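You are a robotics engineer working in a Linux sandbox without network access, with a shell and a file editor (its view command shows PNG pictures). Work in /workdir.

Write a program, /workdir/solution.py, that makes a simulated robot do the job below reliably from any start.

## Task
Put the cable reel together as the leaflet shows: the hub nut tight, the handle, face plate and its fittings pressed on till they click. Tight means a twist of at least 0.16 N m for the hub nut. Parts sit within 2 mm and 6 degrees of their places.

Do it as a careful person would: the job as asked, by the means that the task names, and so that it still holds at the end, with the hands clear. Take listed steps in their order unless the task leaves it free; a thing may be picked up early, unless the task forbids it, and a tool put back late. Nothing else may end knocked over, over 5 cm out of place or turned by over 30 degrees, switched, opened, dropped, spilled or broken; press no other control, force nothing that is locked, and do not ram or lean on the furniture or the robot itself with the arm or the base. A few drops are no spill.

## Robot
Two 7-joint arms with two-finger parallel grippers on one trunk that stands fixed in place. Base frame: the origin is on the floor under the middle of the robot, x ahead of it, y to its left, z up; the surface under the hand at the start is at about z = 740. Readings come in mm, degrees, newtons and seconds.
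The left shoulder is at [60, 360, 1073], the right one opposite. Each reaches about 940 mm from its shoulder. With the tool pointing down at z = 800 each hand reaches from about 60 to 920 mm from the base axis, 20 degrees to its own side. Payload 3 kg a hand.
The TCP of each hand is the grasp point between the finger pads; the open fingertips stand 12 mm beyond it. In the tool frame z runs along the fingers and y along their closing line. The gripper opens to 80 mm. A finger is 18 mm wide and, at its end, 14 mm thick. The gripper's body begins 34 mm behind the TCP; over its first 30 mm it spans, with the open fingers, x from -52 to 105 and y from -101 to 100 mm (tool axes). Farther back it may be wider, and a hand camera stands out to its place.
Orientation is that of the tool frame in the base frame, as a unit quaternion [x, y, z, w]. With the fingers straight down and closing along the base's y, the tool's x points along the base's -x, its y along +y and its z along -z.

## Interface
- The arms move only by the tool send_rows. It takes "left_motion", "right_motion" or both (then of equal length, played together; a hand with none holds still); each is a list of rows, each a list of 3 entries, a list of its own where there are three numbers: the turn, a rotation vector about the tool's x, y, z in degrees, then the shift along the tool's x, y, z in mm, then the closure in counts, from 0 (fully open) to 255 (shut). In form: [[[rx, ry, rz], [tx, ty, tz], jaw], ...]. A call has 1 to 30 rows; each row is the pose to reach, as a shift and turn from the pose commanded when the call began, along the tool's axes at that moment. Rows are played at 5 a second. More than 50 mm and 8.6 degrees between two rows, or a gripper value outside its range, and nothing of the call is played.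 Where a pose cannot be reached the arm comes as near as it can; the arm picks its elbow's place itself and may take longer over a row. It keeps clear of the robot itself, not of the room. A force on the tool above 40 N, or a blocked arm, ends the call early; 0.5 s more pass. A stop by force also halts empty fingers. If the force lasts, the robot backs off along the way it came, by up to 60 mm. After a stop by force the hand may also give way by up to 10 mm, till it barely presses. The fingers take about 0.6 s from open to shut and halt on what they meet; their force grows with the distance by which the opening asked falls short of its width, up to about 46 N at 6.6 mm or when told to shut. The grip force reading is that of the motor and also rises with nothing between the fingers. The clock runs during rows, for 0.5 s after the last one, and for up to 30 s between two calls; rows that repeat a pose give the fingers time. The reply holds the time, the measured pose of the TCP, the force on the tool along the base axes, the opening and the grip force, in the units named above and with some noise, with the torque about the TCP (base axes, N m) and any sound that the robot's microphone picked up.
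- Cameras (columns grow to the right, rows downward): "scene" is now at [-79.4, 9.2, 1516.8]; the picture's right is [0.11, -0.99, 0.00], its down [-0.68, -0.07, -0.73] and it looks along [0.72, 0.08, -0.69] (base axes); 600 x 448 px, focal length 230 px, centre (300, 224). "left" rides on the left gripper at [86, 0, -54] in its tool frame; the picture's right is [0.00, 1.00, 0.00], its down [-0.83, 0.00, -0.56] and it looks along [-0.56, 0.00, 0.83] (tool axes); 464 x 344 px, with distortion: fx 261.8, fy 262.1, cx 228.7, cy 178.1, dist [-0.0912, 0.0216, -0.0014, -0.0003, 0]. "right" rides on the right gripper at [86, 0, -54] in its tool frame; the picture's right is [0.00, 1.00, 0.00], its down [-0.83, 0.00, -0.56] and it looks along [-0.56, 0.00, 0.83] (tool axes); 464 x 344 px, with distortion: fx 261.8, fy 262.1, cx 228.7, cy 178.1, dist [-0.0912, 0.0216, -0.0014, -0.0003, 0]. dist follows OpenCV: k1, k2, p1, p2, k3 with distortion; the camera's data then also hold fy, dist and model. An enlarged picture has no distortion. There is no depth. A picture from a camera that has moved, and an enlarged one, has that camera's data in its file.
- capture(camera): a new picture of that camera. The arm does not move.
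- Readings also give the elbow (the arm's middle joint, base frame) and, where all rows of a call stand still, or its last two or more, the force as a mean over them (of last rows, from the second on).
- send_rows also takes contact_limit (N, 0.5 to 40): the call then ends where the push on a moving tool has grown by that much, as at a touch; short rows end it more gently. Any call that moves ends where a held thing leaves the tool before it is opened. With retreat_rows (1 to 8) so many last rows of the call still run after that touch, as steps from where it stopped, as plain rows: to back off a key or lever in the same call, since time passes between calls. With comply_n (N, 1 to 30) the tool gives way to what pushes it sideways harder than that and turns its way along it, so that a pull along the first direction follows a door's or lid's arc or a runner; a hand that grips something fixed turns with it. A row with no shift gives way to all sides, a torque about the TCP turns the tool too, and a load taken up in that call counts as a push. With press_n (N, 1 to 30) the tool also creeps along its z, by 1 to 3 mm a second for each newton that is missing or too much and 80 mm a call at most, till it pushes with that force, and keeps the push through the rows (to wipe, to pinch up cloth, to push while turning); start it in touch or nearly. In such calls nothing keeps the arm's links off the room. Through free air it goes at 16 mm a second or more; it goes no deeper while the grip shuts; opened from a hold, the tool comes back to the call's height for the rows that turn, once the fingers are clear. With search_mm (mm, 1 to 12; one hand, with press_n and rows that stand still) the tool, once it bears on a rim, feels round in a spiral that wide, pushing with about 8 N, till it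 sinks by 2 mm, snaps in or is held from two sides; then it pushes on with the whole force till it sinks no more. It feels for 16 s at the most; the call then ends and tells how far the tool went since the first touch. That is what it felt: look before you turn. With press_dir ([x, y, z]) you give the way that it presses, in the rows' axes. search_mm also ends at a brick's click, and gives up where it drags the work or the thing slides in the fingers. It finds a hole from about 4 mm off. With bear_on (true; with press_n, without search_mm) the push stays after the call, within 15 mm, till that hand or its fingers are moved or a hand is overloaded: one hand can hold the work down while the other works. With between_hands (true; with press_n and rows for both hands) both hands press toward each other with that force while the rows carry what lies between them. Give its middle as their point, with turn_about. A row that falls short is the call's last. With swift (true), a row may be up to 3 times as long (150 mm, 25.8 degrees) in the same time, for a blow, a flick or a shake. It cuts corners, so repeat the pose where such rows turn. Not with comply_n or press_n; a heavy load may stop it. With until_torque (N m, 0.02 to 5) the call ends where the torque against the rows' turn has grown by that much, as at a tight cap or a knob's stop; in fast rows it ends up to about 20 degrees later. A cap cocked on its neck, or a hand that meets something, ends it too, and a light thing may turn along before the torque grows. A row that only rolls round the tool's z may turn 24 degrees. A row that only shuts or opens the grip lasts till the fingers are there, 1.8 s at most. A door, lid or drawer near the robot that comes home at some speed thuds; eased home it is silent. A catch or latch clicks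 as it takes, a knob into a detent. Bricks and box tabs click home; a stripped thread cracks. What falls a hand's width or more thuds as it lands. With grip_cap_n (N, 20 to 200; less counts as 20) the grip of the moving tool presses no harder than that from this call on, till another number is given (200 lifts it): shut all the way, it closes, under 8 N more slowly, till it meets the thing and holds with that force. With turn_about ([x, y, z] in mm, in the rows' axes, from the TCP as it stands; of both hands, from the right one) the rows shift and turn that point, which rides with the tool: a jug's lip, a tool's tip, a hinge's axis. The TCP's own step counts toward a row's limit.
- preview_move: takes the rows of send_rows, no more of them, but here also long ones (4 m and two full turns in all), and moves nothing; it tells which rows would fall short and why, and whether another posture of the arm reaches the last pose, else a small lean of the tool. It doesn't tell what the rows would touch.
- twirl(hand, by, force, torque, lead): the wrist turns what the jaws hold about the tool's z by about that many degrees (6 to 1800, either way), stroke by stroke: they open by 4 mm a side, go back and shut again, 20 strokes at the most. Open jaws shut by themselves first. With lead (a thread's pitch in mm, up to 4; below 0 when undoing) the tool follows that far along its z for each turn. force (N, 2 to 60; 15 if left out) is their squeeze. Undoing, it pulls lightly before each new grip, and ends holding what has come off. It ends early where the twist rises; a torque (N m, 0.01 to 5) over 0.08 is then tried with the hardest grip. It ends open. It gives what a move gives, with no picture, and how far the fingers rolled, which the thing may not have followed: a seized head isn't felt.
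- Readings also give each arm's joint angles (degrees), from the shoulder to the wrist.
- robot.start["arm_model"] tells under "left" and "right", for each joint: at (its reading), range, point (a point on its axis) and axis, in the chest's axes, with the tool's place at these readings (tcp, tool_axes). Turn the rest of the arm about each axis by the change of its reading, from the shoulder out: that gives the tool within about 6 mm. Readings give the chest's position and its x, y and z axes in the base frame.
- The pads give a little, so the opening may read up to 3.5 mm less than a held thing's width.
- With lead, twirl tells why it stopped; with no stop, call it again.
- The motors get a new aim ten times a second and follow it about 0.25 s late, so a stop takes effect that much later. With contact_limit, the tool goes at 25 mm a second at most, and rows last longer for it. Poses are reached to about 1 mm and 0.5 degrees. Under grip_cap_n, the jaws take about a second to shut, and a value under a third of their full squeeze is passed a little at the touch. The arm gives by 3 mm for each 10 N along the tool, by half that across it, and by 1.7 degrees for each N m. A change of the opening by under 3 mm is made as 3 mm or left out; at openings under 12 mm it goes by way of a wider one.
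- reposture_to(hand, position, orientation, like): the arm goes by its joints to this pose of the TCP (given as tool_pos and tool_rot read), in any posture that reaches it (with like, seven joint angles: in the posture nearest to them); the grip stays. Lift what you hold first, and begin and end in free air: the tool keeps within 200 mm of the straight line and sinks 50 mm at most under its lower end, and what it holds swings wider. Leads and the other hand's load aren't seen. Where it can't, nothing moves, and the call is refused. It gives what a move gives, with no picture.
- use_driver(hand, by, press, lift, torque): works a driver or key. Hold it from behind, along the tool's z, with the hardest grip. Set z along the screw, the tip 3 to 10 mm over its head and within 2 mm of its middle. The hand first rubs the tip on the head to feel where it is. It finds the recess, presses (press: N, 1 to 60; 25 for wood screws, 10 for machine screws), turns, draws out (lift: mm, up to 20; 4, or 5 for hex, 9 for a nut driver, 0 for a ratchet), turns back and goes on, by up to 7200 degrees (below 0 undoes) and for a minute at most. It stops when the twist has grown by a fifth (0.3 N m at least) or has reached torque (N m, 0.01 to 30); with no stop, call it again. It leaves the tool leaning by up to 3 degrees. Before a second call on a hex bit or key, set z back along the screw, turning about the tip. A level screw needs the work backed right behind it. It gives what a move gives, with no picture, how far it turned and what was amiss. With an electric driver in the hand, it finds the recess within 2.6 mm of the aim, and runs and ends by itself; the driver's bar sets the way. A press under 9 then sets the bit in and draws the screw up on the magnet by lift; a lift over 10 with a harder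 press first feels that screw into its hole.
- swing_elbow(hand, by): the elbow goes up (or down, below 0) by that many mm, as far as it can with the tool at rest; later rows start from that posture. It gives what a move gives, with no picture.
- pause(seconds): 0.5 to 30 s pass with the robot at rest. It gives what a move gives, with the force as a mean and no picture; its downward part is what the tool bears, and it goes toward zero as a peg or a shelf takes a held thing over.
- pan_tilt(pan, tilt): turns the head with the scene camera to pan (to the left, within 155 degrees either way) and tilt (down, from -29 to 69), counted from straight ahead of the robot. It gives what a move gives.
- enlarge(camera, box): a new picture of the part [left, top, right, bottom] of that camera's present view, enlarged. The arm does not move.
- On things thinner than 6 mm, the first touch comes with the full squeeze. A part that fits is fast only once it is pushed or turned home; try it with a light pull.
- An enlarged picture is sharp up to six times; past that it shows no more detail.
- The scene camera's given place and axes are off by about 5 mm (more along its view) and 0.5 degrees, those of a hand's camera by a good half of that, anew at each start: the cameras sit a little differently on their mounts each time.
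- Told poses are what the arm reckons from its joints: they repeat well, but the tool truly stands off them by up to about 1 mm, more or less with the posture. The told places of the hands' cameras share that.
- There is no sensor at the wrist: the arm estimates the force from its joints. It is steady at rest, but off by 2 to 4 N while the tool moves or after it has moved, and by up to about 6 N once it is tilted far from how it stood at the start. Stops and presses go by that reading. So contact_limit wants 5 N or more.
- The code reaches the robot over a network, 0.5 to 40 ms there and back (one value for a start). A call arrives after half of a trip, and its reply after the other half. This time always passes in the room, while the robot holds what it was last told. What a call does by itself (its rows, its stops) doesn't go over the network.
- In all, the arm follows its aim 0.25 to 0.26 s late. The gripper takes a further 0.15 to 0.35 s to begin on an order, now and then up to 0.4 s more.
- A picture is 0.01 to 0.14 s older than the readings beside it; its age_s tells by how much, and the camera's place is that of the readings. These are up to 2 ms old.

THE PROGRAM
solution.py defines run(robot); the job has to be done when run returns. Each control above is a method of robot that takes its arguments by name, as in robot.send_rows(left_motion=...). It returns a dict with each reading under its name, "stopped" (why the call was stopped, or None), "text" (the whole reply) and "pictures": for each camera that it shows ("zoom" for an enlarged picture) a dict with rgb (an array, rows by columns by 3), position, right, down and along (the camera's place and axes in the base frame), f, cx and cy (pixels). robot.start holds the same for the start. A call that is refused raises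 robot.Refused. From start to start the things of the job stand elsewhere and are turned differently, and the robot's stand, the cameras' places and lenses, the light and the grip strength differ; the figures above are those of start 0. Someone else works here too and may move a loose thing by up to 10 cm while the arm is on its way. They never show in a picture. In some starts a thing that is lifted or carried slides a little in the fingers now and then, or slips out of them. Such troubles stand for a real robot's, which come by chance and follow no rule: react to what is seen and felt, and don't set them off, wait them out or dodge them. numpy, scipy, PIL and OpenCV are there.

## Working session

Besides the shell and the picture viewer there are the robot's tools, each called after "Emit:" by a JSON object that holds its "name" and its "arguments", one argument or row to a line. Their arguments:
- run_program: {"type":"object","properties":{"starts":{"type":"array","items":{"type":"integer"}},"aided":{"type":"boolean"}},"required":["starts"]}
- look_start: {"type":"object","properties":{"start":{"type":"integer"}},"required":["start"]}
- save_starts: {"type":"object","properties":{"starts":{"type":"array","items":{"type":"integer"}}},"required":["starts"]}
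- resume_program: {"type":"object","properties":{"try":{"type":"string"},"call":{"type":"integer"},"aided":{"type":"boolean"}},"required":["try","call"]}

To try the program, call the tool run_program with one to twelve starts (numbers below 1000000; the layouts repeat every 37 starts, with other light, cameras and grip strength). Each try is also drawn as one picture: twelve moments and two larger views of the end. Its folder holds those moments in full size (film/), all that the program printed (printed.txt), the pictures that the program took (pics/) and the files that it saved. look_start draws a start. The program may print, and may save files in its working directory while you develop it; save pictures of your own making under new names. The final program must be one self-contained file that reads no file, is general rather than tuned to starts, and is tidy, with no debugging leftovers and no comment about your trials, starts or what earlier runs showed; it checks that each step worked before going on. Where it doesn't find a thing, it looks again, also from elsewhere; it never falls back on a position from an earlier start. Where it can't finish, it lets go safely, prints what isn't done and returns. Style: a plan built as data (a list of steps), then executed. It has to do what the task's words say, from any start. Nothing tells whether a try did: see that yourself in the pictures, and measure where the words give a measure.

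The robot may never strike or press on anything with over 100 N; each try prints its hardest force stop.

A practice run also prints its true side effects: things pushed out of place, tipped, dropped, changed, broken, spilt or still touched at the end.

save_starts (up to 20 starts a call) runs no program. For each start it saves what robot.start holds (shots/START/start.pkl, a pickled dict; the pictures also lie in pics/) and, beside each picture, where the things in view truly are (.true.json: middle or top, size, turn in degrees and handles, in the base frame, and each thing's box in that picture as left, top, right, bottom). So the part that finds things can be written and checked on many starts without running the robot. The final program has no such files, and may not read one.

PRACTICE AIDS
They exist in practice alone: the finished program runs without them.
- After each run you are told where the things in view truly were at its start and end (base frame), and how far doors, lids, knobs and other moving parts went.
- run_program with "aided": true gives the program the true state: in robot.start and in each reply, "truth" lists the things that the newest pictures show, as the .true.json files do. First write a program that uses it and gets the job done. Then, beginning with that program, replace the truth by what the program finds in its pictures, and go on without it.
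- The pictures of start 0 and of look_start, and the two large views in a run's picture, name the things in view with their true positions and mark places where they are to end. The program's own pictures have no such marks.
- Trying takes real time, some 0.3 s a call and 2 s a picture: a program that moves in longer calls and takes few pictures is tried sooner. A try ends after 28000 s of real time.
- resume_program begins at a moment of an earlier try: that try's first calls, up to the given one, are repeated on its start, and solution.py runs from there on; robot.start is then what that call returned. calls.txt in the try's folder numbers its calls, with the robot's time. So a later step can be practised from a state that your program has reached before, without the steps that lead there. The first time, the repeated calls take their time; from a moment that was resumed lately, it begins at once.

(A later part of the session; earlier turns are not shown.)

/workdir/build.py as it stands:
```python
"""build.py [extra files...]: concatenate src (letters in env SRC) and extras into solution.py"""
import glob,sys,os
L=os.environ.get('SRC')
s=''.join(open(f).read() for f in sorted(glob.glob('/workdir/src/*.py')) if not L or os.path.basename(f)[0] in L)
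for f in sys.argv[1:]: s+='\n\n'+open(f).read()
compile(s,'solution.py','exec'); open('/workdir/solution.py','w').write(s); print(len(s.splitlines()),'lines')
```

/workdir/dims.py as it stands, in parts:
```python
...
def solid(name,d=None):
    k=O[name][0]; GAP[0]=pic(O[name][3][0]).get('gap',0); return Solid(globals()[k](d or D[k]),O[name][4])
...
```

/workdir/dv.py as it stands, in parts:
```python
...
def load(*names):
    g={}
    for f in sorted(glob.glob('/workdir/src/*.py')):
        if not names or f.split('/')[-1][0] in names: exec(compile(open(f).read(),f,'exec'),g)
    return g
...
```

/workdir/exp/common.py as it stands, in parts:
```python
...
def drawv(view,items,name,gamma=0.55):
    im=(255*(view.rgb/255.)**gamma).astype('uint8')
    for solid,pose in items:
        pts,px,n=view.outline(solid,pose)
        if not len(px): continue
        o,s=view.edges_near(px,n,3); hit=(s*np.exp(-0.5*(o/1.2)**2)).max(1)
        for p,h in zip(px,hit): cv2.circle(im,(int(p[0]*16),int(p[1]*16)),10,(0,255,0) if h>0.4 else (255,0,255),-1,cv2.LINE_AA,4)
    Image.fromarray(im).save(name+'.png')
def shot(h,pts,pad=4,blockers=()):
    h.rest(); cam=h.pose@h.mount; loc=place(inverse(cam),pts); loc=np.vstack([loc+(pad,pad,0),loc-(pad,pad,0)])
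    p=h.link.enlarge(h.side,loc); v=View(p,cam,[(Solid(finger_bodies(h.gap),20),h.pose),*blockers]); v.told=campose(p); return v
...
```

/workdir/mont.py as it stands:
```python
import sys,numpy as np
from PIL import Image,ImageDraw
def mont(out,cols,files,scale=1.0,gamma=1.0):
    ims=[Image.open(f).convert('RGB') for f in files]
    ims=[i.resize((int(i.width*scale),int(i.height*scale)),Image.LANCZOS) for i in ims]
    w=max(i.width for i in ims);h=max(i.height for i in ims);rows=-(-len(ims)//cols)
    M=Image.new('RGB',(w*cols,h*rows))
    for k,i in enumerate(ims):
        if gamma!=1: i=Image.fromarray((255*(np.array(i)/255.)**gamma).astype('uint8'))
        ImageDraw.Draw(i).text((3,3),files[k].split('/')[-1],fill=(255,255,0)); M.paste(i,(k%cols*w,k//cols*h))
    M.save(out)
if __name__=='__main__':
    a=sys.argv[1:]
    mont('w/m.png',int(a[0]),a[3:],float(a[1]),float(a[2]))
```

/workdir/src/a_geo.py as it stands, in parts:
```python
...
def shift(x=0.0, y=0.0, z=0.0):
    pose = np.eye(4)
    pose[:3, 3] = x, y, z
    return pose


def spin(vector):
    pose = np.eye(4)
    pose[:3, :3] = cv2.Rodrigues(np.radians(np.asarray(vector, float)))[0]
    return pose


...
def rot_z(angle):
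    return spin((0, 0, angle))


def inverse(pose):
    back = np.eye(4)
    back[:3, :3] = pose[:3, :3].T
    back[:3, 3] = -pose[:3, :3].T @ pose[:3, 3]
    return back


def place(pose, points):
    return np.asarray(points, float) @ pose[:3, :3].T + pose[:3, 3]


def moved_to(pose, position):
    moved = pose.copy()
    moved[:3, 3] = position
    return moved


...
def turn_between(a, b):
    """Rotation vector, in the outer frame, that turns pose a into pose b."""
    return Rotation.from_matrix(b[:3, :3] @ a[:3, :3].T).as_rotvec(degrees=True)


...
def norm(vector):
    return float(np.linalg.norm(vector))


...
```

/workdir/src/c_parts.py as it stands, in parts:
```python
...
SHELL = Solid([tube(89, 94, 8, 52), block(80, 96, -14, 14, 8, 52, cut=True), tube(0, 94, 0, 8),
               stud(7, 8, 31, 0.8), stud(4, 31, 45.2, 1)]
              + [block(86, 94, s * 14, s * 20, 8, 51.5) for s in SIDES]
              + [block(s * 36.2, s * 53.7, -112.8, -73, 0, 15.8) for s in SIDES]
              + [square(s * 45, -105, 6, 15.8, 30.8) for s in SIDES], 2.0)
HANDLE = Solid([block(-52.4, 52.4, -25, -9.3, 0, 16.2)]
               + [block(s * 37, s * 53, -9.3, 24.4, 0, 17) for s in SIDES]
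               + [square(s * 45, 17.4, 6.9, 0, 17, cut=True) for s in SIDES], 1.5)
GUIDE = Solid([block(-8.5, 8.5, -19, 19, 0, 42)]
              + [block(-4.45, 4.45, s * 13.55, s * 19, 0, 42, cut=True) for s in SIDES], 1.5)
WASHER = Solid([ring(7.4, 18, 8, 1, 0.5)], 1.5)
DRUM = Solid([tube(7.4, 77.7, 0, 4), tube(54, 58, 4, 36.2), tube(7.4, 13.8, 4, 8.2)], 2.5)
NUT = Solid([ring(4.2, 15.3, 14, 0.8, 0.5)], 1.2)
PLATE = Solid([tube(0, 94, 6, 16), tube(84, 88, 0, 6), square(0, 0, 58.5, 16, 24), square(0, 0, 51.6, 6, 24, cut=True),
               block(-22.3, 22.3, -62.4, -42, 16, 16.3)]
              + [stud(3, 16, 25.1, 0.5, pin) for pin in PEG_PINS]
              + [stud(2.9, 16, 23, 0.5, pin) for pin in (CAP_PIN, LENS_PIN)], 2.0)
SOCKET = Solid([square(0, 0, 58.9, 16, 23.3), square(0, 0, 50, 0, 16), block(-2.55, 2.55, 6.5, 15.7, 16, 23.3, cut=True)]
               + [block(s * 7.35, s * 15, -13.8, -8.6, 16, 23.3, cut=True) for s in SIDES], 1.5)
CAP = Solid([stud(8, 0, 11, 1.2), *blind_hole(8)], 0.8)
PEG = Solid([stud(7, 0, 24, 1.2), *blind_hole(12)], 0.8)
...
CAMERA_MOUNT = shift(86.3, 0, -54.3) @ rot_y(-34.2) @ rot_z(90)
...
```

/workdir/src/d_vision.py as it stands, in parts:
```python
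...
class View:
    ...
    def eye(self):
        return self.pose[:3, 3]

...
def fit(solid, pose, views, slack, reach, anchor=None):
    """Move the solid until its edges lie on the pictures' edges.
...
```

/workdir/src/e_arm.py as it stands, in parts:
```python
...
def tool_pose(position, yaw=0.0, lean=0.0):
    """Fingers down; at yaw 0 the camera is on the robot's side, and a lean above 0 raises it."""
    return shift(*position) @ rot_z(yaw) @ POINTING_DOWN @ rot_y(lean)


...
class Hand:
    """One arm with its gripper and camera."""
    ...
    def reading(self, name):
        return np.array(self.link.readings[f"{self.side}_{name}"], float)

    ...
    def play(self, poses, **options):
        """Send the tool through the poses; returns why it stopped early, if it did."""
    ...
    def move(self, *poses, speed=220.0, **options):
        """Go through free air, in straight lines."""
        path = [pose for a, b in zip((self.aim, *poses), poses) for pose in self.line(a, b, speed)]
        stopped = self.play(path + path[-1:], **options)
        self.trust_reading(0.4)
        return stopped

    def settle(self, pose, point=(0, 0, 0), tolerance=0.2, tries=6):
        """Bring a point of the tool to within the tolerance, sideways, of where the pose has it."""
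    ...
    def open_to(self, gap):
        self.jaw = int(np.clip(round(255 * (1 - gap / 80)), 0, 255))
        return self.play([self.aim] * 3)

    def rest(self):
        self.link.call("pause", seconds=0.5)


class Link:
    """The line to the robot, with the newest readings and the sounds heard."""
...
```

Emit:
{"name": "run_program", "arguments": {
  "starts": [11]
}}

```text
start 11: the program ran to its end; ended at 133 s after 109 calls; force stops 0; side effects: none; picture: runs/009_start11/film.png
truly, at the start (base frame, mm): reel shell middle [616.0, 31.0, 775.0], turned -81.0 degrees; lead guide middle [416.0, 223.0, 770.0], turned 126.0 degrees; nylon washer middle [407.0, 165.0, 753.0], turned 158.0 degrees; nylon washer middle [415.0, 100.0, 753.0], turned -90.0 degrees; winding drum middle [660.0, 262.0, 768.0], turned 66.0 degrees; carrying handle middle [445.0, 363.0, 758.0], turned 28.0 degrees; hub nut middle [364.0, -6.0, 753.0], turned 78.0 degrees; face plate middle [653.0, -207.0, 762.0], turned -87.0 degrees; socket module middle [430.0, -34.0, 761.0], turned -90.0 degrees; reset cap middle [516.0, -130.0, 754.0], turned 53.0 degrees; pilot lens middle [527.0, -251.0, 754.0], turned -156.0 degrees; winding peg middle [597.0, -356.0, 756.0], turned -9.0 degrees; grey work board middle [550.0, 20.0, 744.0], turned -90.0 degrees; lifeboat middle [525.0, -530.0, 746.0], turned -90.0 degrees; reel leaflet middle [916.0, 68.0, 873.0], turned -92.0 degrees; cabin block middle [625.0, -535.0, 747.0], turned -90.0 degrees
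truly, at the end (base frame, mm): reel shell middle [616.0, 31.0, 775.0], turned -81.0 degrees; lead guide middle [416.0, 223.0, 770.0], turned 126.0 degrees; nylon washer middle [407.0, 165.0, 753.0], turned 158.0 degrees; nylon washer middle [415.0, 100.0, 753.0], turned -90.0 degrees; winding drum middle [660.0, 262.0, 768.0], turned 66.0 degrees; carrying handle middle [445.0, 363.0, 758.0], turned 28.0 degrees; hub nut middle [364.0, -6.0, 753.0], turned 78.0 degrees; face plate middle [653.0, -207.0, 762.0], turned -87.0 degrees; socket module middle [430.0, -34.0, 761.0], turned -90.0 degrees; reset cap middle [516.0, -130.0, 754.0], turned 53.0 degrees; winding peg middle [354.0, 78.0, 747.0], turned 166.0 degrees; grey work board middle [550.0, 20.0, 744.0], turned -90.0 degrees; lifeboat middle [525.0, -530.0, 746.0], turned -90.0 degrees; lifeboat middle [525.0, -600.0, 746.0], turned -90.0 degrees
05 0.07 0.17] [0.21 0.15 0.15] [ 516.02 -130.32  760.47] [ 515.56 -130.26  760.7 ] 0.61
std tool [0.16 0.12 0.01] std cam [0.15 0.09 0.15]
posture (array([432.5]), array([0.76]), array([19.39]), array([6.])) [ 18.2  27.5   7.3 133.4  -9.4  19.6  13.3]
settle 6.5 [-0.21  0.19 -0.27] [-0.11 -0.31 -2.97]
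settle 3.3 [-0.04 -0.13 -0.37] [-0.14 -0.03 -3.17]
settle 7.2 [-0.44  0.28  0.01] [-0.14  0.48 -2.79]
settle 2.4 [ 0.07 -0.12 -0.24] [-0.33 -0.22 -3.34]
settle 6.9 [-0.58 -0.6   0.09] [ 0.22 -0.7  -2.71]
settle 2.5 [-0.14 -0.09 -0.03] [-0.24  0.01 -3.13]
posture [333.86   0.     8.98  17.14] [ 12.1  18.7   3.4 152.3  -6.8   9.1  22.2] [0.1 0.2 0.6]
0 stopped in row 9 (right hand): the force on the tool changed by as much as was asked; the commanded pose now lies on the row's line, as far along as the tool got [ 450.1 -240.3  761.4] [0.2 0.2 0.5] [ 0.05 -0.16 -0.02]
0, -280.0]
chest position: [-0.3, 0.0, 1072.9]
chest axes: [[1.0, 0.0, 0.0], [0.0, 1.0, 0.0], [0.0, 0.0, 1.0]]
head pan, tilt: [0.5, 50.3]
stopped in row 9 (right hand): the force on the tool changed by as much as was asked; the commanded pose now lies on the row's line, as far along as the tool got
posture [ 363.15   81.71   28.07 -146.4 ] [  21.8   16.8   -0.3  147.1   81.9   28.2 -146.6] [-0.5  0.7  1.5]
-30 stopped in row 20 (right hand): the force on the tool changed by as much as was asked; the commanded pose now lies on the row's line, as far along as the tool got [ 440.5 -190.7  764.2] [-0.7 -0.3  2.1] [0.06 0.01 0.19]

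posture [ 355.88   85.62   43.71 -155.21] [  18.2   14.3   -5.   148.3   86.2   44.9 -155.3] [-0.8  0.   1.6]
-45 stopped in row 5 (right hand): the force on the tool changed by as much as was asked; the commanded pose now lies on the row's line, as far along as the tool got [ 439.9 -189.8  781.7] [-0.9 -1.   2.6] [-0.08  0.    0.17]

posture [367.22  87.63  43.68  21.21] [ 15.4  19.   -2.2 146.2  88.1  44.3  21.1] [-0.2 -0.4  1.7]
45 stopped in row 19 (right hand): the force on the tool changed by as much as was asked; the commanded pose now lies on the row's line, as far along as the tool got [ 440.6 -190.2  764. ] [ 0.5 -1.1  3. ] [ 0.04 -0.07  0.25]

posture [371.78  88.01  59.73  14.45] [ 12.1  22.4  -6.6 145.3  89.3  62.   14.4] [-1.7 -0.7  2.4]
60 stopped in row 20 (right hand): the force on the tool changed by as much as was asked; the commanded pose now lies on the row's line, as far along as the tool got [ 440.5 -189.7  771.6] [-2.  -1.4  3.6] [-0.03 -0.04  0.03]
```

```bash
cd /workdir && head -22 runs/009_start11/printed.txt
```

```text
calib left [1.77 3.64 0.29] [ 0.2   0.06 -0.09] 0.5919499514676906
calib right [-1.8   1.66 -0.68] [ 0.   -0.36 -0.29] 0.48172405401616675
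[-0.02  0.18  0.65] [-0.02  0.08  0.65] [ 0.15 -0.21  0.15] [ 515.84 -130.26  760.5 ] [ 515.84 -130.26  760.5 ] 0.63
[ 0.5  -0.18 -0.58] [ 0.6  -0.18 -0.38] [ 0.15 -0.21  0.15] [ 515.91 -130.32  760.5 ] [ 515.5  -130.34  760.57] 0.59
[-0.04  0.42 -0.06] [-0.04  0.62 -0.06] [-0.21 -0.15 -0.42] [ 515.95 -130.09  760.49] [ 515.79 -130.18  760.51] 0.63
[0.19 0.   0.18] [0.29 0.   0.18] [-0.42  0.39  0.15] [ 516.13 -130.26  760.49] [ 515.73 -130.09  760.38] 0.67
[ 0.36 -0.    0.12] [0.26 0.1  0.12] [ 0.13 -0.09  0.04] [ 515.69 -130.31  760.49] [ 515.69 -130.42  760.45] 0.67
[0.05 0.02 0.05] [ 0.05 -0.08  0.05] [ 0.13 -0.09  0.04] [ 516.16 -130.51  760.49] [ 515.76 -130.29  760.25] 0.62
[-0.2   0.06 -0.27] [-0.2   0.16 -0.17] [ 0.13 -0.09  0.04] [ 516.18 -130.12  760.49] [ 515.88 -130.29  760.28] 0.58
[-0.35 -0.02  0.82] [-0.25 -0.02  0.72] [ 0.13 -0.09  0.04] [ 516.18 -130.25  760.49] [ 515.97 -130.13  760.45] 0.59
[ 0.31 -0.2   0.12] [ 0.21 -0.2   0.12] [-0.13  0.09 -0.19] [ 516.   -130.4   760.49] [ 515.82 -130.35  760.53] 0.65
[0.11 0.19 0.2 ] [0.11 0.19 0.2 ] [-0.13  0.09 -0.19] [ 516.16 -130.21  760.48] [ 515.92 -130.27  760.68] 0.65
[ 0.27  0.37 -0.41] [ 0.27  0.37 -0.41] [-0.13  0.09 -0.19] [ 515.81 -130.51  760.48] [ 515.45 -130.36  760.75] 0.55
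[ 0.17 -0.15 -0.36] [ 0.17 -0.15 -0.36] [-0.13  0.09 -0.19] [ 516.09 -130.18  760.48] [ 515.63 -130.35  760.44] 0.61
[-0.32 -0.04 -0.2 ] [-0.32 -0.04 -0.2 ] [-0.13  0.09 -0.19] [ 515.75 -130.17  760.48] [ 515.6  -130.22  760.76] 0.59
[0.05 0.17 0.17] [0.05 0.07 0.17] [0.21 0.15 0.15] [ 516.02 -130.32  760.47] [ 515.56 -130.26  760.7 ] 0.61
std tool [0.16 0.12 0.01] std cam [0.15 0.09 0.15]
posture (array([432.5]), array([0.76]), array([19.39]), array([6.])) [ 18.2  27.5   7.3 133.4  -9.4  19.6  13.3]
settle 6.5 [-0.21  0.19 -0.27] [-0.11 -0.31 -2.97]
settle 3.3 [-0.04 -0.13 -0.37] [-0.14 -0.03 -3.17]
settle 7.2 [-0.44  0.28  0.01] [-0.14  0.48 -2.79]
settle 2.4 [ 0.07 -0.12 -0.24] [-0.33 -0.22 -3.34]
```

View /workdir/runs/009_start11/film.png

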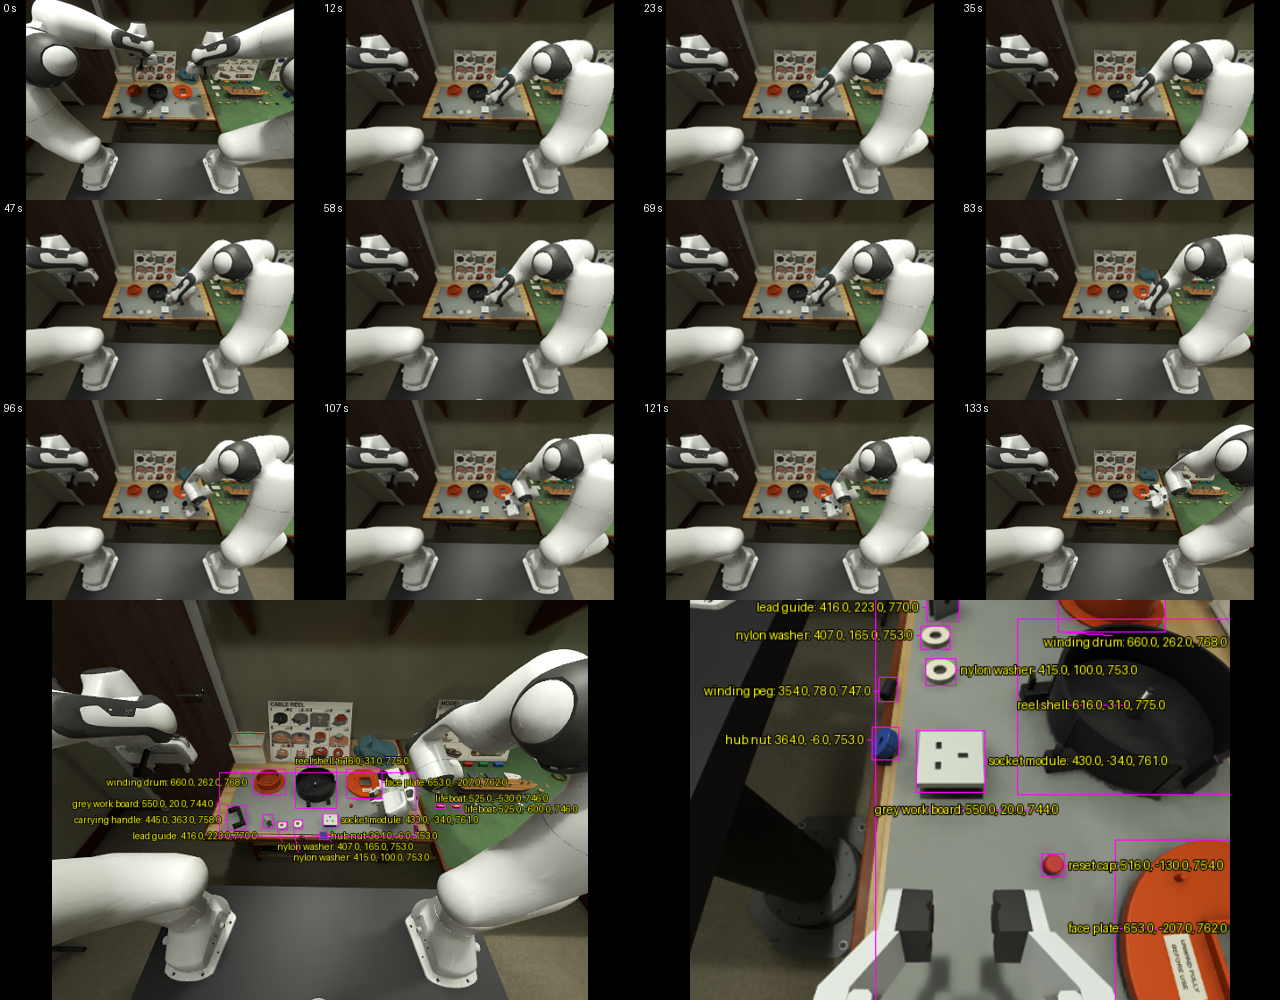

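```bash
cd /workdir
python - <<'E'
import json
for c in ('left','right','scene'):
    d=json.load(open(f'/workdir/shots/11/pics/000_{c}.true.json'))
    print(c,[(t['name'],t['centre'],t['yaw'],t['tilt']) for t in d['things'] if 'peg' in t['name']])
E
cat > exp/sk.py <<'E'
SOL={'reel shell':SHELL,'lead guide':GUIDE,'nylon washer':WASHER,'winding drum':DRUM,'carrying handle':HANDLE,'hub nut':NUT,'face plate':PLATE,'socket module':SOCKET,'reset cap':CAP,'pilot lens':CAP,'winding peg':PEG}
class Rob:
    def __init__(s,robot,start):
        s.r=robot; s.start={**pickle.load(open(f'/workdir/shots/{start}/start.pkl','rb')),**{k:v for k,v in robot.start.items() if k!='pictures'}}
    def __getattr__(s,n): return getattr(s.r,n)
def truth(link,name,near=None,cam='scene'):
    T=link.robot.capture(camera=cam)['truth']
    T=T['things'] if isinstance(T,dict) else T
    c=[t for t in T if t['name']==name]
    if not c: print('no truth for',name); return None
    t=min(c,key=lambda t:norm(np.array(t['centre'][:2])-near[:2])) if near is not None else c[0]
    return shift(*t['centre'])@rot_z(t['yaw'])@shift(*-SOL[name].middle)
N=[0]
def see(h,solid,pose,slack=(5,5,.3,.1,.1,3),reach=2.5,blockers=(),name='',pts=None):
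    v=shot(h,place(pose,solid.creases[:,:3] if pts is None else pts),pad=5,blockers=blockers); f=fit(solid,pose,[v],slack,reach); f=fit(solid,f.pose,[v],slack,0.6,anchor=pose)
    N[0]+=1; drawv(v,[(solid,f.pose)],f'v{N[0]:02d}_{name}')
    print('see',name,round(f.score,2),f.points,'d',place(f.pose,solid.middle)-place(pose,solid.middle),turn_between(pose,f.pose)); return f.pose
def snd(h):
    t=h.link.readings['text']; return [l for l in t.split('\n') if any(k in l.lower() for k in('sound','click','hear','thud','crack','stopped'))]
def pick(h,solid,pose,G,width,name,slack=(5,5,.3,.1,.1,3),extra=14,inslack=(1,1,1,1,1,1)):
    T=pose@G; h.jaw=int(255*(1-min(80,width+extra)/80)); h.move(moved_to(h.aim,np.r_[h.aim[:2,3],900]),moved_to(T,np.r_[T[:2,3],900]),T@shift(z=-70))
    p=truth(h.link,name,place(pose,solid.middle),h.side)
    if p is not None and norm((place(p,solid.middle)-place(pose,solid.middle))[:2])>8: print('MOVED'); return pick(h,solid,p,G,width,name,slack,extra,inslack)
    pose=see(h,solid,pose,slack,name=name); T=pose@G; h.move(T@shift(z=-20),speed=100); h.move(T,speed=50); h.settle(T,tolerance=.5,tries=2)
    h.open_to(0); print('grip',name,h.gap,h.reading('grip_force'),h.force); I=inverse(h.pose)@pose
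    h.move(shift(z=40)@h.aim,speed=60); h.rest(); print('lifted',h.gap,h.force,h.reading('moment'))
    p=see(h,solid,h.pose@I,inslack,1.5,name='inhand'); return inverse(h.pose)@p
def down(h,mm,step=1.0,fmax=30,quiet=1.5):
    h.rest(); f0=h.force; z0=h.pose[2,3]
    for k in range(int(mm/step)):
        s=h.play([shift(z=-step)@h.aim]); f=h.force-f0
        if norm(f)>quiet or snd(h): print('  dn',round((k+1)*step,1),round(z0-h.pose[2,3],1),f,snd(h))
        if f[2]>fmax or s: break
def bring(h,I,goal,above,high=900):
    T=goal@inverse(I); h.move(moved_to(h.aim,np.r_[h.aim[:2,3],high]),moved_to(T,np.r_[T[:2,3],high]),shift(z=above)@T)
def down_tool(x,y,z,yaw=0,lean=0): return tool_pose((x,y,z),yaw,lean)
def hands(robot,start=11):
    link=Link(Rob(robot,start)); L=Hand(link,'left'); R=Hand(link,'right')
    L.mount=CAMERA_MOUNT@shift(1.77,3.64,.29)@spin((.2,.06,-.09)); R.mount=CAMERA_MOUNT@shift(-1.8,1.66,-.68)@spin((0,-.36,-.29)); return link,L,R
def assemble(h,solid,I,reel,seat,entry,name,look=SHELL,lookat=None,over=6,fmax=30,step=1.0):
    bring(h,I,reel@seat,entry+8); B=[(solid,h.pose@I)]
    reel=see(h,look,reel,(2,2,.5,.1,.1,1),1.5,B,'reel',lookat)
    p=see(h,solid,h.pose@I,(1,1,1,1,1,1),1.0,name='inhand2'); I=inverse(h.pose)@p
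    T=shift(z=entry+1.5)@reel@seat@inverse(I); h.move(T,speed=40); h.settle(T,I[:3,3]); print('aim err',place(h.pose,I[:3,3])-place(T,I[:3,3]))
    down(h,entry+1.5+over,step,fmax); print('part in seat',(inverse(reel@seat)@h.pose@I)[:3,3]); return reel
E
cat > exp/e2.py <<'E'
def run(robot):
    link,L,R=hands(robot); R.move(tool_pose((420,-480,1050)))
    reel=shift(616,31,749.5+26)@rot_z(-81)@shift(*-SHELL.middle); L.move(tool_pose((600,31,950))); reel=see(L,SHELL,reel,name='shell'); print(reel.tolist())
    P=shift(445,363,749.5+8.5)@rot_z(28)@shift(*-HANDLE.middle)
    I=pick(L,HANDLE,P,tool_pose((0,-17.15,14),90+0)@rot_z(90)@rot_z(0) if False else tool_pose((0,-17.15,14),0),15.7,'carrying handle')
    reel=assemble(L,HANDLE,I,reel,shift(0,-122.4,15.8),15,'handle',over=8,fmax=25)
    L.open_to(35); L.move(shift(z=60)@L.aim,speed=80); see(L,HANDLE,reel@shift(0,-122.4,15.8),(1,1,3,2,2,1),name='handle_on',blockers=[(SHELL,reel)])
    P=shift(416,223,749.5+21)@rot_z(126-180)@shift(*-GUIDE.middle)
    I=pick(L,GUIDE,P,tool_pose((0,0,38),90),17,'lead guide')
    reel=assemble(L,GUIDE,I,reel,shift(90,0,8)@rot_z(180),44,'guide',over=10,fmax=25)
    L.open_to(35); L.move(shift(z=60)@L.aim,speed=80); see(L,GUIDE,reel@shift(90,0,8),(1,1,3,2,2,1),name='guide_on',blockers=[(SHELL,reel)])
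E
python build.py exp/common.py exp/sk.py exp/e2.py
```

```text
left [('winding peg', [597.0, -356.0, 756.0], -9.0, 90)]
right [('winding peg', [597.0, -356.0, 756.0], -9.0, 90)]
scene [('winding peg', [597.0, -356.0, 756.0], -9.0, 90)]
683 lines
```

Emit:
{"name": "run_program", "arguments": {
  "starts": [11],
  "aided": true
}}

```text
start 11: the program ran to its end; ended at 109 s after 102 calls; force stops 0; side effects: none; picture: runs/010_start11/film.png
truly, at the start (base frame, mm): reel shell middle [616.0, 31.0, 775.0], turned -81.0 degrees; lead guide middle [416.0, 223.0, 770.0], turned 126.0 degrees; nylon washer middle [407.0, 165.0, 753.0], turned 158.0 degrees; nylon washer middle [415.0, 100.0, 753.0], turned -90.0 degrees; winding drum middle [660.0, 262.0, 768.0], turned 66.0 degrees; carrying handle middle [445.0, 363.0, 758.0], turned 28.0 degrees; hub nut middle [364.0, -6.0, 753.0], turned 78.0 degrees; face plate middle [653.0, -207.0, 762.0], turned -87.0 degrees; socket module middle [430.0, -34.0, 761.0], turned -90.0 degrees; reset cap middle [516.0, -130.0, 754.0], turned 53.0 degrees; pilot lens middle [527.0, -251.0, 754.0], turned -156.0 degrees; winding peg middle [597.0, -356.0, 756.0], turned -9.0 degrees; grey work board middle [550.0, 20.0, 744.0], turned -90.0 degrees; lifeboat middle [525.0, -530.0, 746.0], turned -90.0 degrees; reel leaflet middle [916.0, 68.0, 873.0], turned -92.0 degrees; cabin block middle [625.0, -535.0, 747.0], turned -90.0 degrees
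truly, at the end (base frame, mm): reel shell middle [616.0, 31.0, 775.0], turned -80.0 degrees; lead guide middle [645.0, -56.0, 812.0], turned -77.0 degrees; nylon washer middle [407.0, 165.0, 753.0], turned 158.0 degrees; nylon washer middle [415.0, 100.0, 753.0], turned -90.0 degrees; winding drum middle [660.0, 262.0, 768.0], turned 66.0 degrees; carrying handle middle [504.0, 12.0, 776.0], turned -80.0 degrees; hub nut middle [364.0, -6.0, 753.0], turned 78.0 degrees; face plate middle [653.0, -207.0, 762.0], turned -87.0 degrees; socket module middle [430.0, -34.0, 761.0], turned -90.0 degrees; reset cap middle [516.0, -130.0, 754.0], turned 53.0 degrees; pilot lens middle [527.0, -251.0, 754.0], turned -156.0 degrees; winding peg middle [599.0, -357.0, 756.0], turned -19.0 degrees; winding peg middle [407.0, -391.0, 747.0], turned -6.0 degrees; grey work board middle [550.0, 20.0, 744.0], turned -90.0 degrees; reel leaflet middle [916.0, 68.0, 873.0], turned -92.0 degrees; lifeboat middle [525.0, -530.0, 746.0], turned -90.0 degrees
see shell 0.68 1311 d [-0.41  0.21  0.16] [0.01 0.01 0.54]
[[0.16571043633032606, 0.9861744269156608, 0.00022580695833187103, 624.8538044475054], [-0.9861744229916567, 0.1657104832499829, -0.00020779348300563503, 32.77900284075179], [-0.0002423391992065246, -0.00018825149810501455, 0.9999999529165421, 749.6585502547894], [0.0, 0.0, 0.0, 1.0]]
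see carrying handle 0.62 478 d [-0.21  0.49 -0.  ] [ 0.03 -0.08  0.42]
grip carrying handle 16.0 49.7 [-0.3  0.8  1.6]
lifted 16.0 [-1.4  1.2  0.5] [-0.17 -0.24 -0.34]
see inhand 0.67 333 d [ 0.01 -0.03  0.38] [-0.36  0.1   0.15]
see reel 0.7 423 d [0.55 0.76 0.5 ] [ 0.01 -0.03  0.03]
see inhand2 0.61 320 d [0.01 0.26 0.22] [-0.07 -0.51  0.03]
aim err [-0.12  0.2   0.17]
  dn 7.0 7.6 [0.  0.3 2.1] []
  dn 8.0 8.7 [0.3 1.  1.8] []
  dn 9.0 10.0 [-0.3  1.1  2. ] []
  dn 10.0 9.9 [-0.3  1.1  2. ] []
  dn 11.0 11.5 [0.  1.  1.8] []
  dn 12.0 12.7 [1.1 1.2 0.6] []
  dn 14.0 14.3 [-0.6  0.6  2.6] []
  dn 15.0 14.5 [-1.4  0.5  4.3] []
  dn 16.0 14.6 [-2.2  1.1  6.9] []
  dn 17.0 14.7 [-3.2  1.9  9.4] []
  dn 18.0 14.7 [-4.1  2.7 11.5] []
  dn 19.0 14.8 [-4.8  3.6 14.2] []
  dn 20.0 14.9 [-5.4  4.1 16.1] []
  dn 21.0 15.0 [-6.2  4.9 18.4] []
  dn 22.0 15.0 [-6.1  4.8 18.4] []
  dn 23.0 15.2 [-7.3  6.2 20.6] []
  dn 24.0 15.6 [-7.3  7.  22.1] []
part in seat [0.83 0.26 1.36]
see handle_on 0.67 403 d [-0.31 -0.55  2.36] [0.09 0.55 0.11]
see lead guide 0.75 291 d [ 0.26 -0.2   0.65] [0.01 0.03 0.68]
grip lead guide 16.3 50.3 [0.1 1.  1.4]
lifted 16.3 [-0.6  0.9  0.1] [-0.23 -0.19 -0.16]
see inhand 0.77 254 d [-0.35 -0.38  0.27] [0.23 0.44 0.08]
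see reel 0.71 501 d [-0.61  0.13 -0.68] [ 0.05  0.1  -1.58]
see inhand2 0.75 254 d [ 0.01 -0.02  0.02] [-0.    0.04  0.19]
aim err [ 0.02 -0.05  0.5 ]
  dn 1.0 0.0 [-0.7  1.4  1.8] []
  dn 2.0 0.0 [-1.2  1.8  3.7] []
  dn 3.0 0.1 [-1.6  2.3  5.3] []
  dn 4.0 0.1 [-1.6  1.1  6.7] []
  dn 5.0 0.1 [-2.2  1.4  8.6] []
  dn 6.0 0.1 [-2.3  2.2 10.8] []
  dn 7.0 0.1 [-0.9  2.3 11.9] []
  dn 8.0 -0.1 [-1.5  2.3 13.3] []
  dn 9.0 -0.1 [-1.9  2.6 15. ] []
  dn 10.0 -0.1 [-2.5  2.9 16.6] []
  dn 11.0 0.0 [-2.8  3.4 18.6] []
  dn 12.0 0.2 [-2.8  3.6 19.8] []
  dn 13.0 0.6 [-1.9  3.8 21.7] []
  dn 14.0 0.6 [-1.3  2.7 22.5] []
  dn 15.0 1.0 [-0.5  3.1 23.9] []
  dn 16.0 1.2 [ 0.3  2.8 24.3] []
  dn 17.0 1.5 [ 0.4  3.  25.8] []
part in seat [-1.79 -2.63 44.5 ]
see guide_on 0.16 177 d [-0.39 -1.29 -1.09] [ 0.43 -1.98  2.46]
```

```bash
cd /workdir && python mont.py 4 0.85 1 runs/010_start11/v*.png && cat runs/010_start11/calls.txt | tail -30 | cut -c1-150
```

```text
73 85.8 s send_rows
74 86.8 s pause
75 86.8 s enlarge
76 88.0 s pause
77 88.0 s enlarge
78 89.1 s send_rows
79 90.0 s send_rows
80 90.9 s send_rows
81 91.9 s pause
82 92.6 s send_rows
83 93.3 s send_rows
84 94.0 s send_rows
85 94.7 s send_rows
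86 95.5 s send_rows
87 96.2 s send_rows
88 96.9 s send_rows
89 97.6 s send_rows
90 98.3 s send_rows
91 99.0 s send_rows
92 99.7 s send_rows
93 100.4 s send_rows
94 101.2 s send_rows
95 101.9 s send_rows
96 102.6 s send_rows
97 103.3 s send_rows
98 104.0 s send_rows
99 106.3 s send_rows
100 108.3 s send_rows
101 109.3 s pause
102 109.3 s enlarge
```

View /workdir/w/m.png

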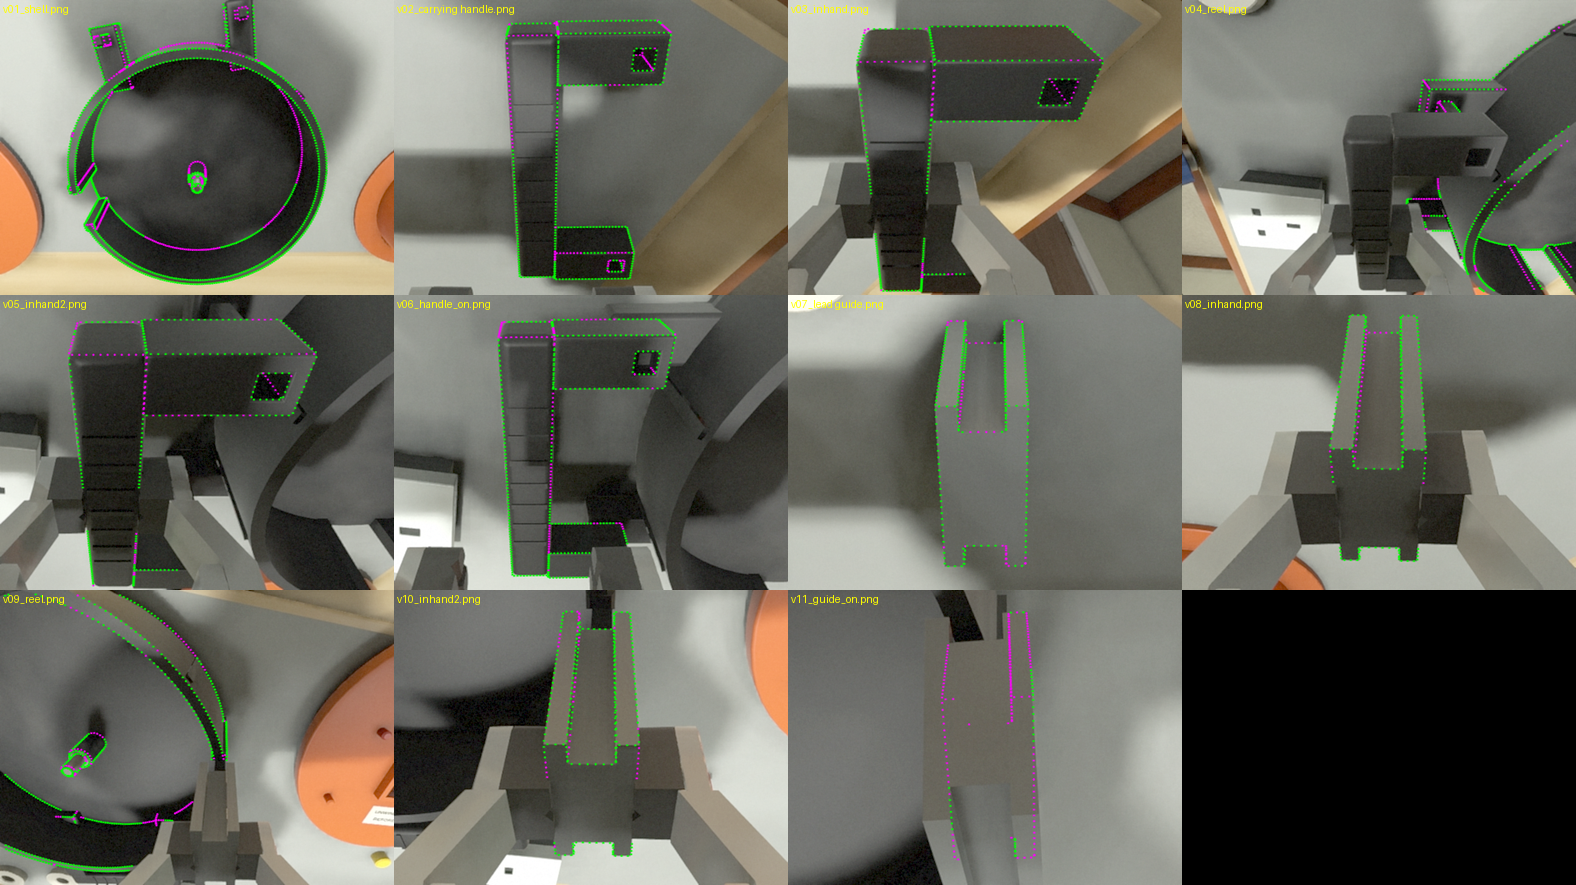

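```bash
cd /workdir && python - <<'E'
s=open('exp/sk.py').read()
s=s[:s.index('def assemble')]+'''def assemble(h,solid,I,reel,seat,entry,name,look=SHELL,at=np.eye(4),lookat=None,over=6,fmax=30,step=1.0,off=(0,0),search=False,lookup=45,extra=()):
    bring(h,I,reel@seat,entry+lookup); B=[(solid,h.pose@I),*extra]
    if lookup>10: reel=see(h,look,reel@at,(1,1,.3,.1,.1,.4),1.5,B,'reel',lookat)@inverse(at)
    h.move(shift(z=entry+8)@reel@seat@inverse(I),speed=80)
    p=see(h,solid,h.pose@I,(1,1,1,1,1,1),1.0,name='inhand2'); I=inverse(h.pose)@p
    T=shift(off[0],off[1],entry+3)@reel@seat@inverse(I); h.move(T,speed=40); h.settle(T,I[:3,3],tries=3); print('aim err',place(h.pose,I[:3,3])-place(T,I[:3,3]))
    h.rest(); s=h.play([shift(z=-k)@h.aim for k in np.linspace(0,entry+3+2,20)[1:]],contact_limit=6); print('touch',s and s[:60],(inverse(reel@seat)@h.pose@I)[:3,3],h.force,snd(h)[:-1])
    if search and (inverse(reel@seat)@h.pose@I)[2,3]>entry-2:
        t=h.link.readings['t']; h.play([h.aim]*3,press_n=10,search_mm=4); print('search',h.link.readings['t']-t,h.link.readings['text'].split('\\n')[-2:],(inverse(reel@seat)@h.pose@I)[:3,3],h.force)
        s=h.play([shift(z=-k)@h.aim for k in np.linspace(0,entry+2,20)[1:]],contact_limit=6); print('touch',s and s[:60],(inverse(reel@seat)@h.pose@I)[:3,3],h.force,snd(h)[:-1])
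    down(h,over,step,fmax); print('part in seat',(inverse(reel@seat)@h.pose@I)[:3,3]); return reel
def poke(h,T,gap,mm=16,fmax=38):
    h.open_to(gap); h.move(shift(z=25)@T); h.move(shift(z=4)@T,speed=50); s=h.play([shift(z=-k)@h.aim for k in np.linspace(0,8,10)[1:]],contact_limit=5); print('poke touch',h.pose[2,3]-T[2,3],snd(h)[:-1])
    down(h,mm,1.0,fmax); print('poke end',h.pose[2,3]-T[2,3]); h.move(shift(z=60)@T,speed=80)
'''
open('exp/sk.py','w').write(s)
E
cat > exp/e2.py <<'E'
def run(robot):
    link,L,R=hands(robot); R.move(tool_pose((420,-480,1050)))
    reel=shift(616,31,749.5+26)@rot_z(-81)@shift(*-SHELL.middle); L.move(tool_pose((600,31,950))); reel=see(L,SHELL,reel,name='shell'); print(reel.tolist())
    P=shift(445,363,749.5+8.5)@rot_z(28)@shift(*-HANDLE.middle)
    I=pick(L,HANDLE,P,tool_pose((0,-17.15,14),0),15.7,'carrying handle')
    reel=assemble(L,HANDLE,I,reel,shift(0,-122.4,15.8),15,'handle',over=0,off=(1.5,1),search=True)
    L.open_to(35); L.move(shift(z=60)@L.aim,speed=80)
    poke(L,reel@tool_pose((0,-107,32.8+12),90),76)
    see(L,HANDLE,reel@shift(0,-122.4,15.8),(1,1,3,2,2,1),name='handle_on',blockers=[(SHELL,reel)])
    P=shift(416,223,749.5+21)@rot_z(126-180)@shift(*-GUIDE.middle)
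    I=pick(L,GUIDE,P,tool_pose((0,0,38),90),17,'lead guide')
    reel=assemble(L,GUIDE,I,reel,shift(90,0,8)@rot_z(180),44,'guide',over=12,fmax=30,search=True,off=(1,1))
    L.open_to(35); L.move(shift(z=60)@L.aim,speed=80); see(L,GUIDE,reel@shift(90,0,8),(1,1,3,2,2,1),name='guide_on',blockers=[(SHELL,reel)])
    print(reel.tolist())
    I=pick(L,WASHER,shift(407,165,749.5),tool_pose((0,0,13.2),0),36,'nylon washer',slack=(5,5,.3,.1,.1,.01),inslack=(1,1,1,1,1,.01))
    reel=assemble(L,WASHER,I,reel,shift(0,0,8)@rot_z(81),23,'washer',over=3,fmax=10,search=True,off=(0,0))
    L.open_to(50); L.move(shift(z=60)@L.aim,speed=80); see(L,WASHER,reel@shift(0,0,8),(1,1,3,2,2,.01),name='washer_on',blockers=[(SHELL,reel)])
    I=pick(L,DRUM,shift(660,262,749.5),tool_pose((0,56,32),0),4,'winding drum',slack=(5,5,.3,.1,.1,.01),inslack=(1,1,1,1,1,.01),extra=20)
    reel=assemble(L,DRUM,I,reel,shift(0,0,16)@rot_z(81),15,'drum',over=6,fmax=15,search=True,off=(0,0),lookup=70)
    L.open_to(24); L.move(shift(z=60)@L.aim,speed=80); see(L,DRUM,reel@shift(0,0,16),(1,1,3,2,2,.01),name='drum_on',blockers=[(SHELL,reel)])
    I=pick(L,WASHER,shift(415,100,749.5),tool_pose((0,0,13.2),0),36,'nylon washer',slack=(5,5,.3,.1,.1,.01),inslack=(1,1,1,1,1,.01))
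    reel=assemble(L,WASHER,I,reel,shift(0,0,24)@rot_z(81),7,'washer',over=3,fmax=10,search=True,off=(0,0),extra=[(DRUM,reel@shift(0,0,16))])
    L.open_to(50); L.move(shift(z=60)@L.aim,speed=80); see(L,WASHER,reel@shift(0,0,24),(1,1,3,2,2,.01),name='washer_on',blockers=[(SHELL,reel)])
    print(reel.tolist()); L.move(tool_pose((420,480,1050)))
E
python build.py exp/common.py exp/sk.py exp/e2.py
```

```text
704 lines
```

Emit:
{"name": "run_program", "arguments": {
  "starts": [11],
  "aided": true
}}

```text
start 11: the program ran to its end; ended at 248 s after 196 calls; force stops 0; side effects: none; picture: runs/011_start11/film.png
truly, at the start (base frame, mm): reel shell middle [616.0, 31.0, 775.0], turned -81.0 degrees; lead guide middle [416.0, 223.0, 770.0], turned 126.0 degrees; nylon washer middle [407.0, 165.0, 753.0], turned 158.0 degrees; nylon washer middle [415.0, 100.0, 753.0], turned -90.0 degrees; winding drum middle [660.0, 262.0, 768.0], turned 66.0 degrees; carrying handle middle [445.0, 363.0, 758.0], turned 28.0 degrees; hub nut middle [364.0, -6.0, 753.0], turned 78.0 degrees; face plate middle [653.0, -207.0, 762.0], turned -87.0 degrees; socket module middle [430.0, -34.0, 761.0], turned -90.0 degrees; reset cap middle [516.0, -130.0, 754.0], turned 53.0 degrees; pilot lens middle [527.0, -251.0, 754.0], turned -156.0 degrees; winding peg middle [597.0, -356.0, 756.0], turned -9.0 degrees; grey work board middle [550.0, 20.0, 744.0], turned -90.0 degrees; lifeboat middle [525.0, -530.0, 746.0], turned -90.0 degrees; reel leaflet middle [916.0, 68.0, 873.0], turned -92.0 degrees; cabin block middle [625.0, -535.0, 747.0], turned -90.0 degrees
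truly, at the end (base frame, mm): reel shell middle [617.0, 33.0, 775.0], turned -80.0 degrees; lead guide middle [642.0, -54.0, 779.0], turned -81.0 degrees; nylon washer middle [626.0, 34.0, 779.0], turned -90.0 degrees; winding drum middle [627.0, 34.0, 785.0], turned 64.0 degrees; carrying handle middle [505.0, 14.0, 775.0], turned -80.0 degrees; hub nut middle [364.0, -6.0, 753.0], turned 77.0 degrees; face plate middle [653.0, -207.0, 762.0], turned -87.0 degrees; socket module middle [430.0, -34.0, 761.0], turned -90.0 degrees; reset cap middle [516.0, -130.0, 754.0], turned 53.0 degrees; pilot lens middle [527.0, -251.0, 754.0], turned -156.0 degrees; winding peg middle [354.0, 78.0, 747.0], turned 166.0 degrees; winding peg middle [599.0, -357.0, 756.0], turned -19.0 degrees; winding peg middle [407.0, -391.0, 747.0], turned -6.0 degrees; lifeboat middle [525.0, -530.0, 746.0], turned -90.0 degrees; lifeboat middle [525.0, -600.0, 746.0], turned -90.0 degrees; cabin block middle [625.0, -535.0, 747.0], turned -90.0 degrees
.16711752006503966, -0.0008745129216275193, 33.70153173145218], [-0.0006912846788602113, 0.00115457234612135, 0.9999990945436851, 749.8020520711183], [0.0, 0.0, 0.0, 1.0]]
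see nylon washer 0.81 272 d [ 0.09 -0.4  -0.15] [-0.01  0.02  0.  ]
grip nylon washer 34.2 50.0 [-0.8 -0.2  2.3]
lifted 34.2 [0.  0.6 0.3] [-0.11  0.   -0.18]
see inhand 0.79 220 d [ 0.14 -0.45 -0.03] [-0.16  0.18 -0.  ]
see reel 0.53 915 d [0.05 0.47 0.36] [-0.04  0.18  0.14]
see inhand2 0.8 220 d [-0.13 -0.    0.32] [ 0.   -0.04  0.  ]
aim err [-0.24 -0.16  0.1 ]
touch stopped in row 19 (left hand): the force on the tool changed [ 0.26 -0.02  0.5 ] [-0.4  1.2  1.8] []
  dn 1.0 0.0 [ 0.  -0.1  2.2] []
  dn 2.0 0.0 [1.3 0.1 4. ] []
  dn 3.0 0.0 [-1.7  0.9  7.2] []
part in seat [ 0.48 -0.38  0.5 ]
see washer_on 0.78 209 d [ 0.17 -0.29  0.45] [-0.07  0.01 -0.  ]
see winding drum 0.71 677 d [ 0.28 -0.34  0.28] [0.01 0.07 0.  ]
grip winding drum 3.5 49.7 [-0.9  0.   2.3]
lifted 3.5 [-0.4  1.1 -0.2] [-0.18 -0.26 -0.32]
see inhand 0.66 384 d [-1.08  0.31 -0.17] [ 0.17  0.18 -0.  ]
see reel 0.67 288 d [0.23 0.01 0.08] [-0.01  0.01 -0.31]
see inhand2 0.66 387 d [-0.18  0.21  0.3 ] [ 0.15 -0.04 -0.  ]
aim err [0.13 0.5  0.41]
touch None [ 0.27 -0.13  0.43] [-1.7  2.   5.1] []
  dn 1.0 0.3 [-1.   0.5  2.6] []
  dn 2.0 0.4 [-0.3  0.4  2.8] []
  dn 3.0 0.6 [-0.9  0.8  4.9] []
  dn 4.0 1.0 [-1.2  1.1  6.5] []
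  dn 5.0 1.3 [-1.7  1.4  8. ] []
  dn 6.0 1.3 [-1.5  1.4  7.9] []
part in seat [ 1.38  0.24 -0.31]
see drum_on 0.7 621 d [ 0.88 -0.5   0.53] [ 0.04 -0.3  -0.  ]
see nylon washer 0.82 272 d [-0.07 -0.02 -0.03] [0.01 0.02 0.  ]
grip nylon washer 34.6 49.6 [-1.  -0.3  3.1]
lifted 34.6 [-1.   0.9  0.1] [-0.38 -0.4  -0.31]
see inhand 0.77 225 d [ 0.17 -0.27 -0.01] [ 0.04  0.2  -0.  ]
see reel 0.57 795 d [0.26 0.1  0.  ] [ 0.01  0.04 -0.18]
see inhand2 0.78 225 d [ 0.05 -0.1   0.26] [ 0.   -0.09  0.  ]
aim err [-0.04 -0.17  0.01]
touch stopped in row 17 (left hand): the force on the tool changed [-0.44 -0.27  1.2 ] [-0.8  1.3  1.2] []
  dn 1.0 0.1 [0.  0.2 2. ] []
  dn 2.0 0.1 [-1.   0.6  4.4] []
  dn 3.0 0.1 [-1.5  0.9  6.4] []
part in seat [-0.04 -0.47  1.11]
see washer_on 0.86 245 d [-0.12 -0.73  1.28] [-0.05 -0.03 -0.  ]
[[0.16100916967677337, 0.9869481295484096, 0.003071947411335412, 625.8464894493103], [-0.9869526624435223, 0.16101055548597423, -0.0002076481249187641, 34.19599707554798], [-0.0006995538876161858, -0.002998433424325966, 0.999995259999445, 750.2056804119405], [0.0, 0.0, 0.0, 1.0]]
```

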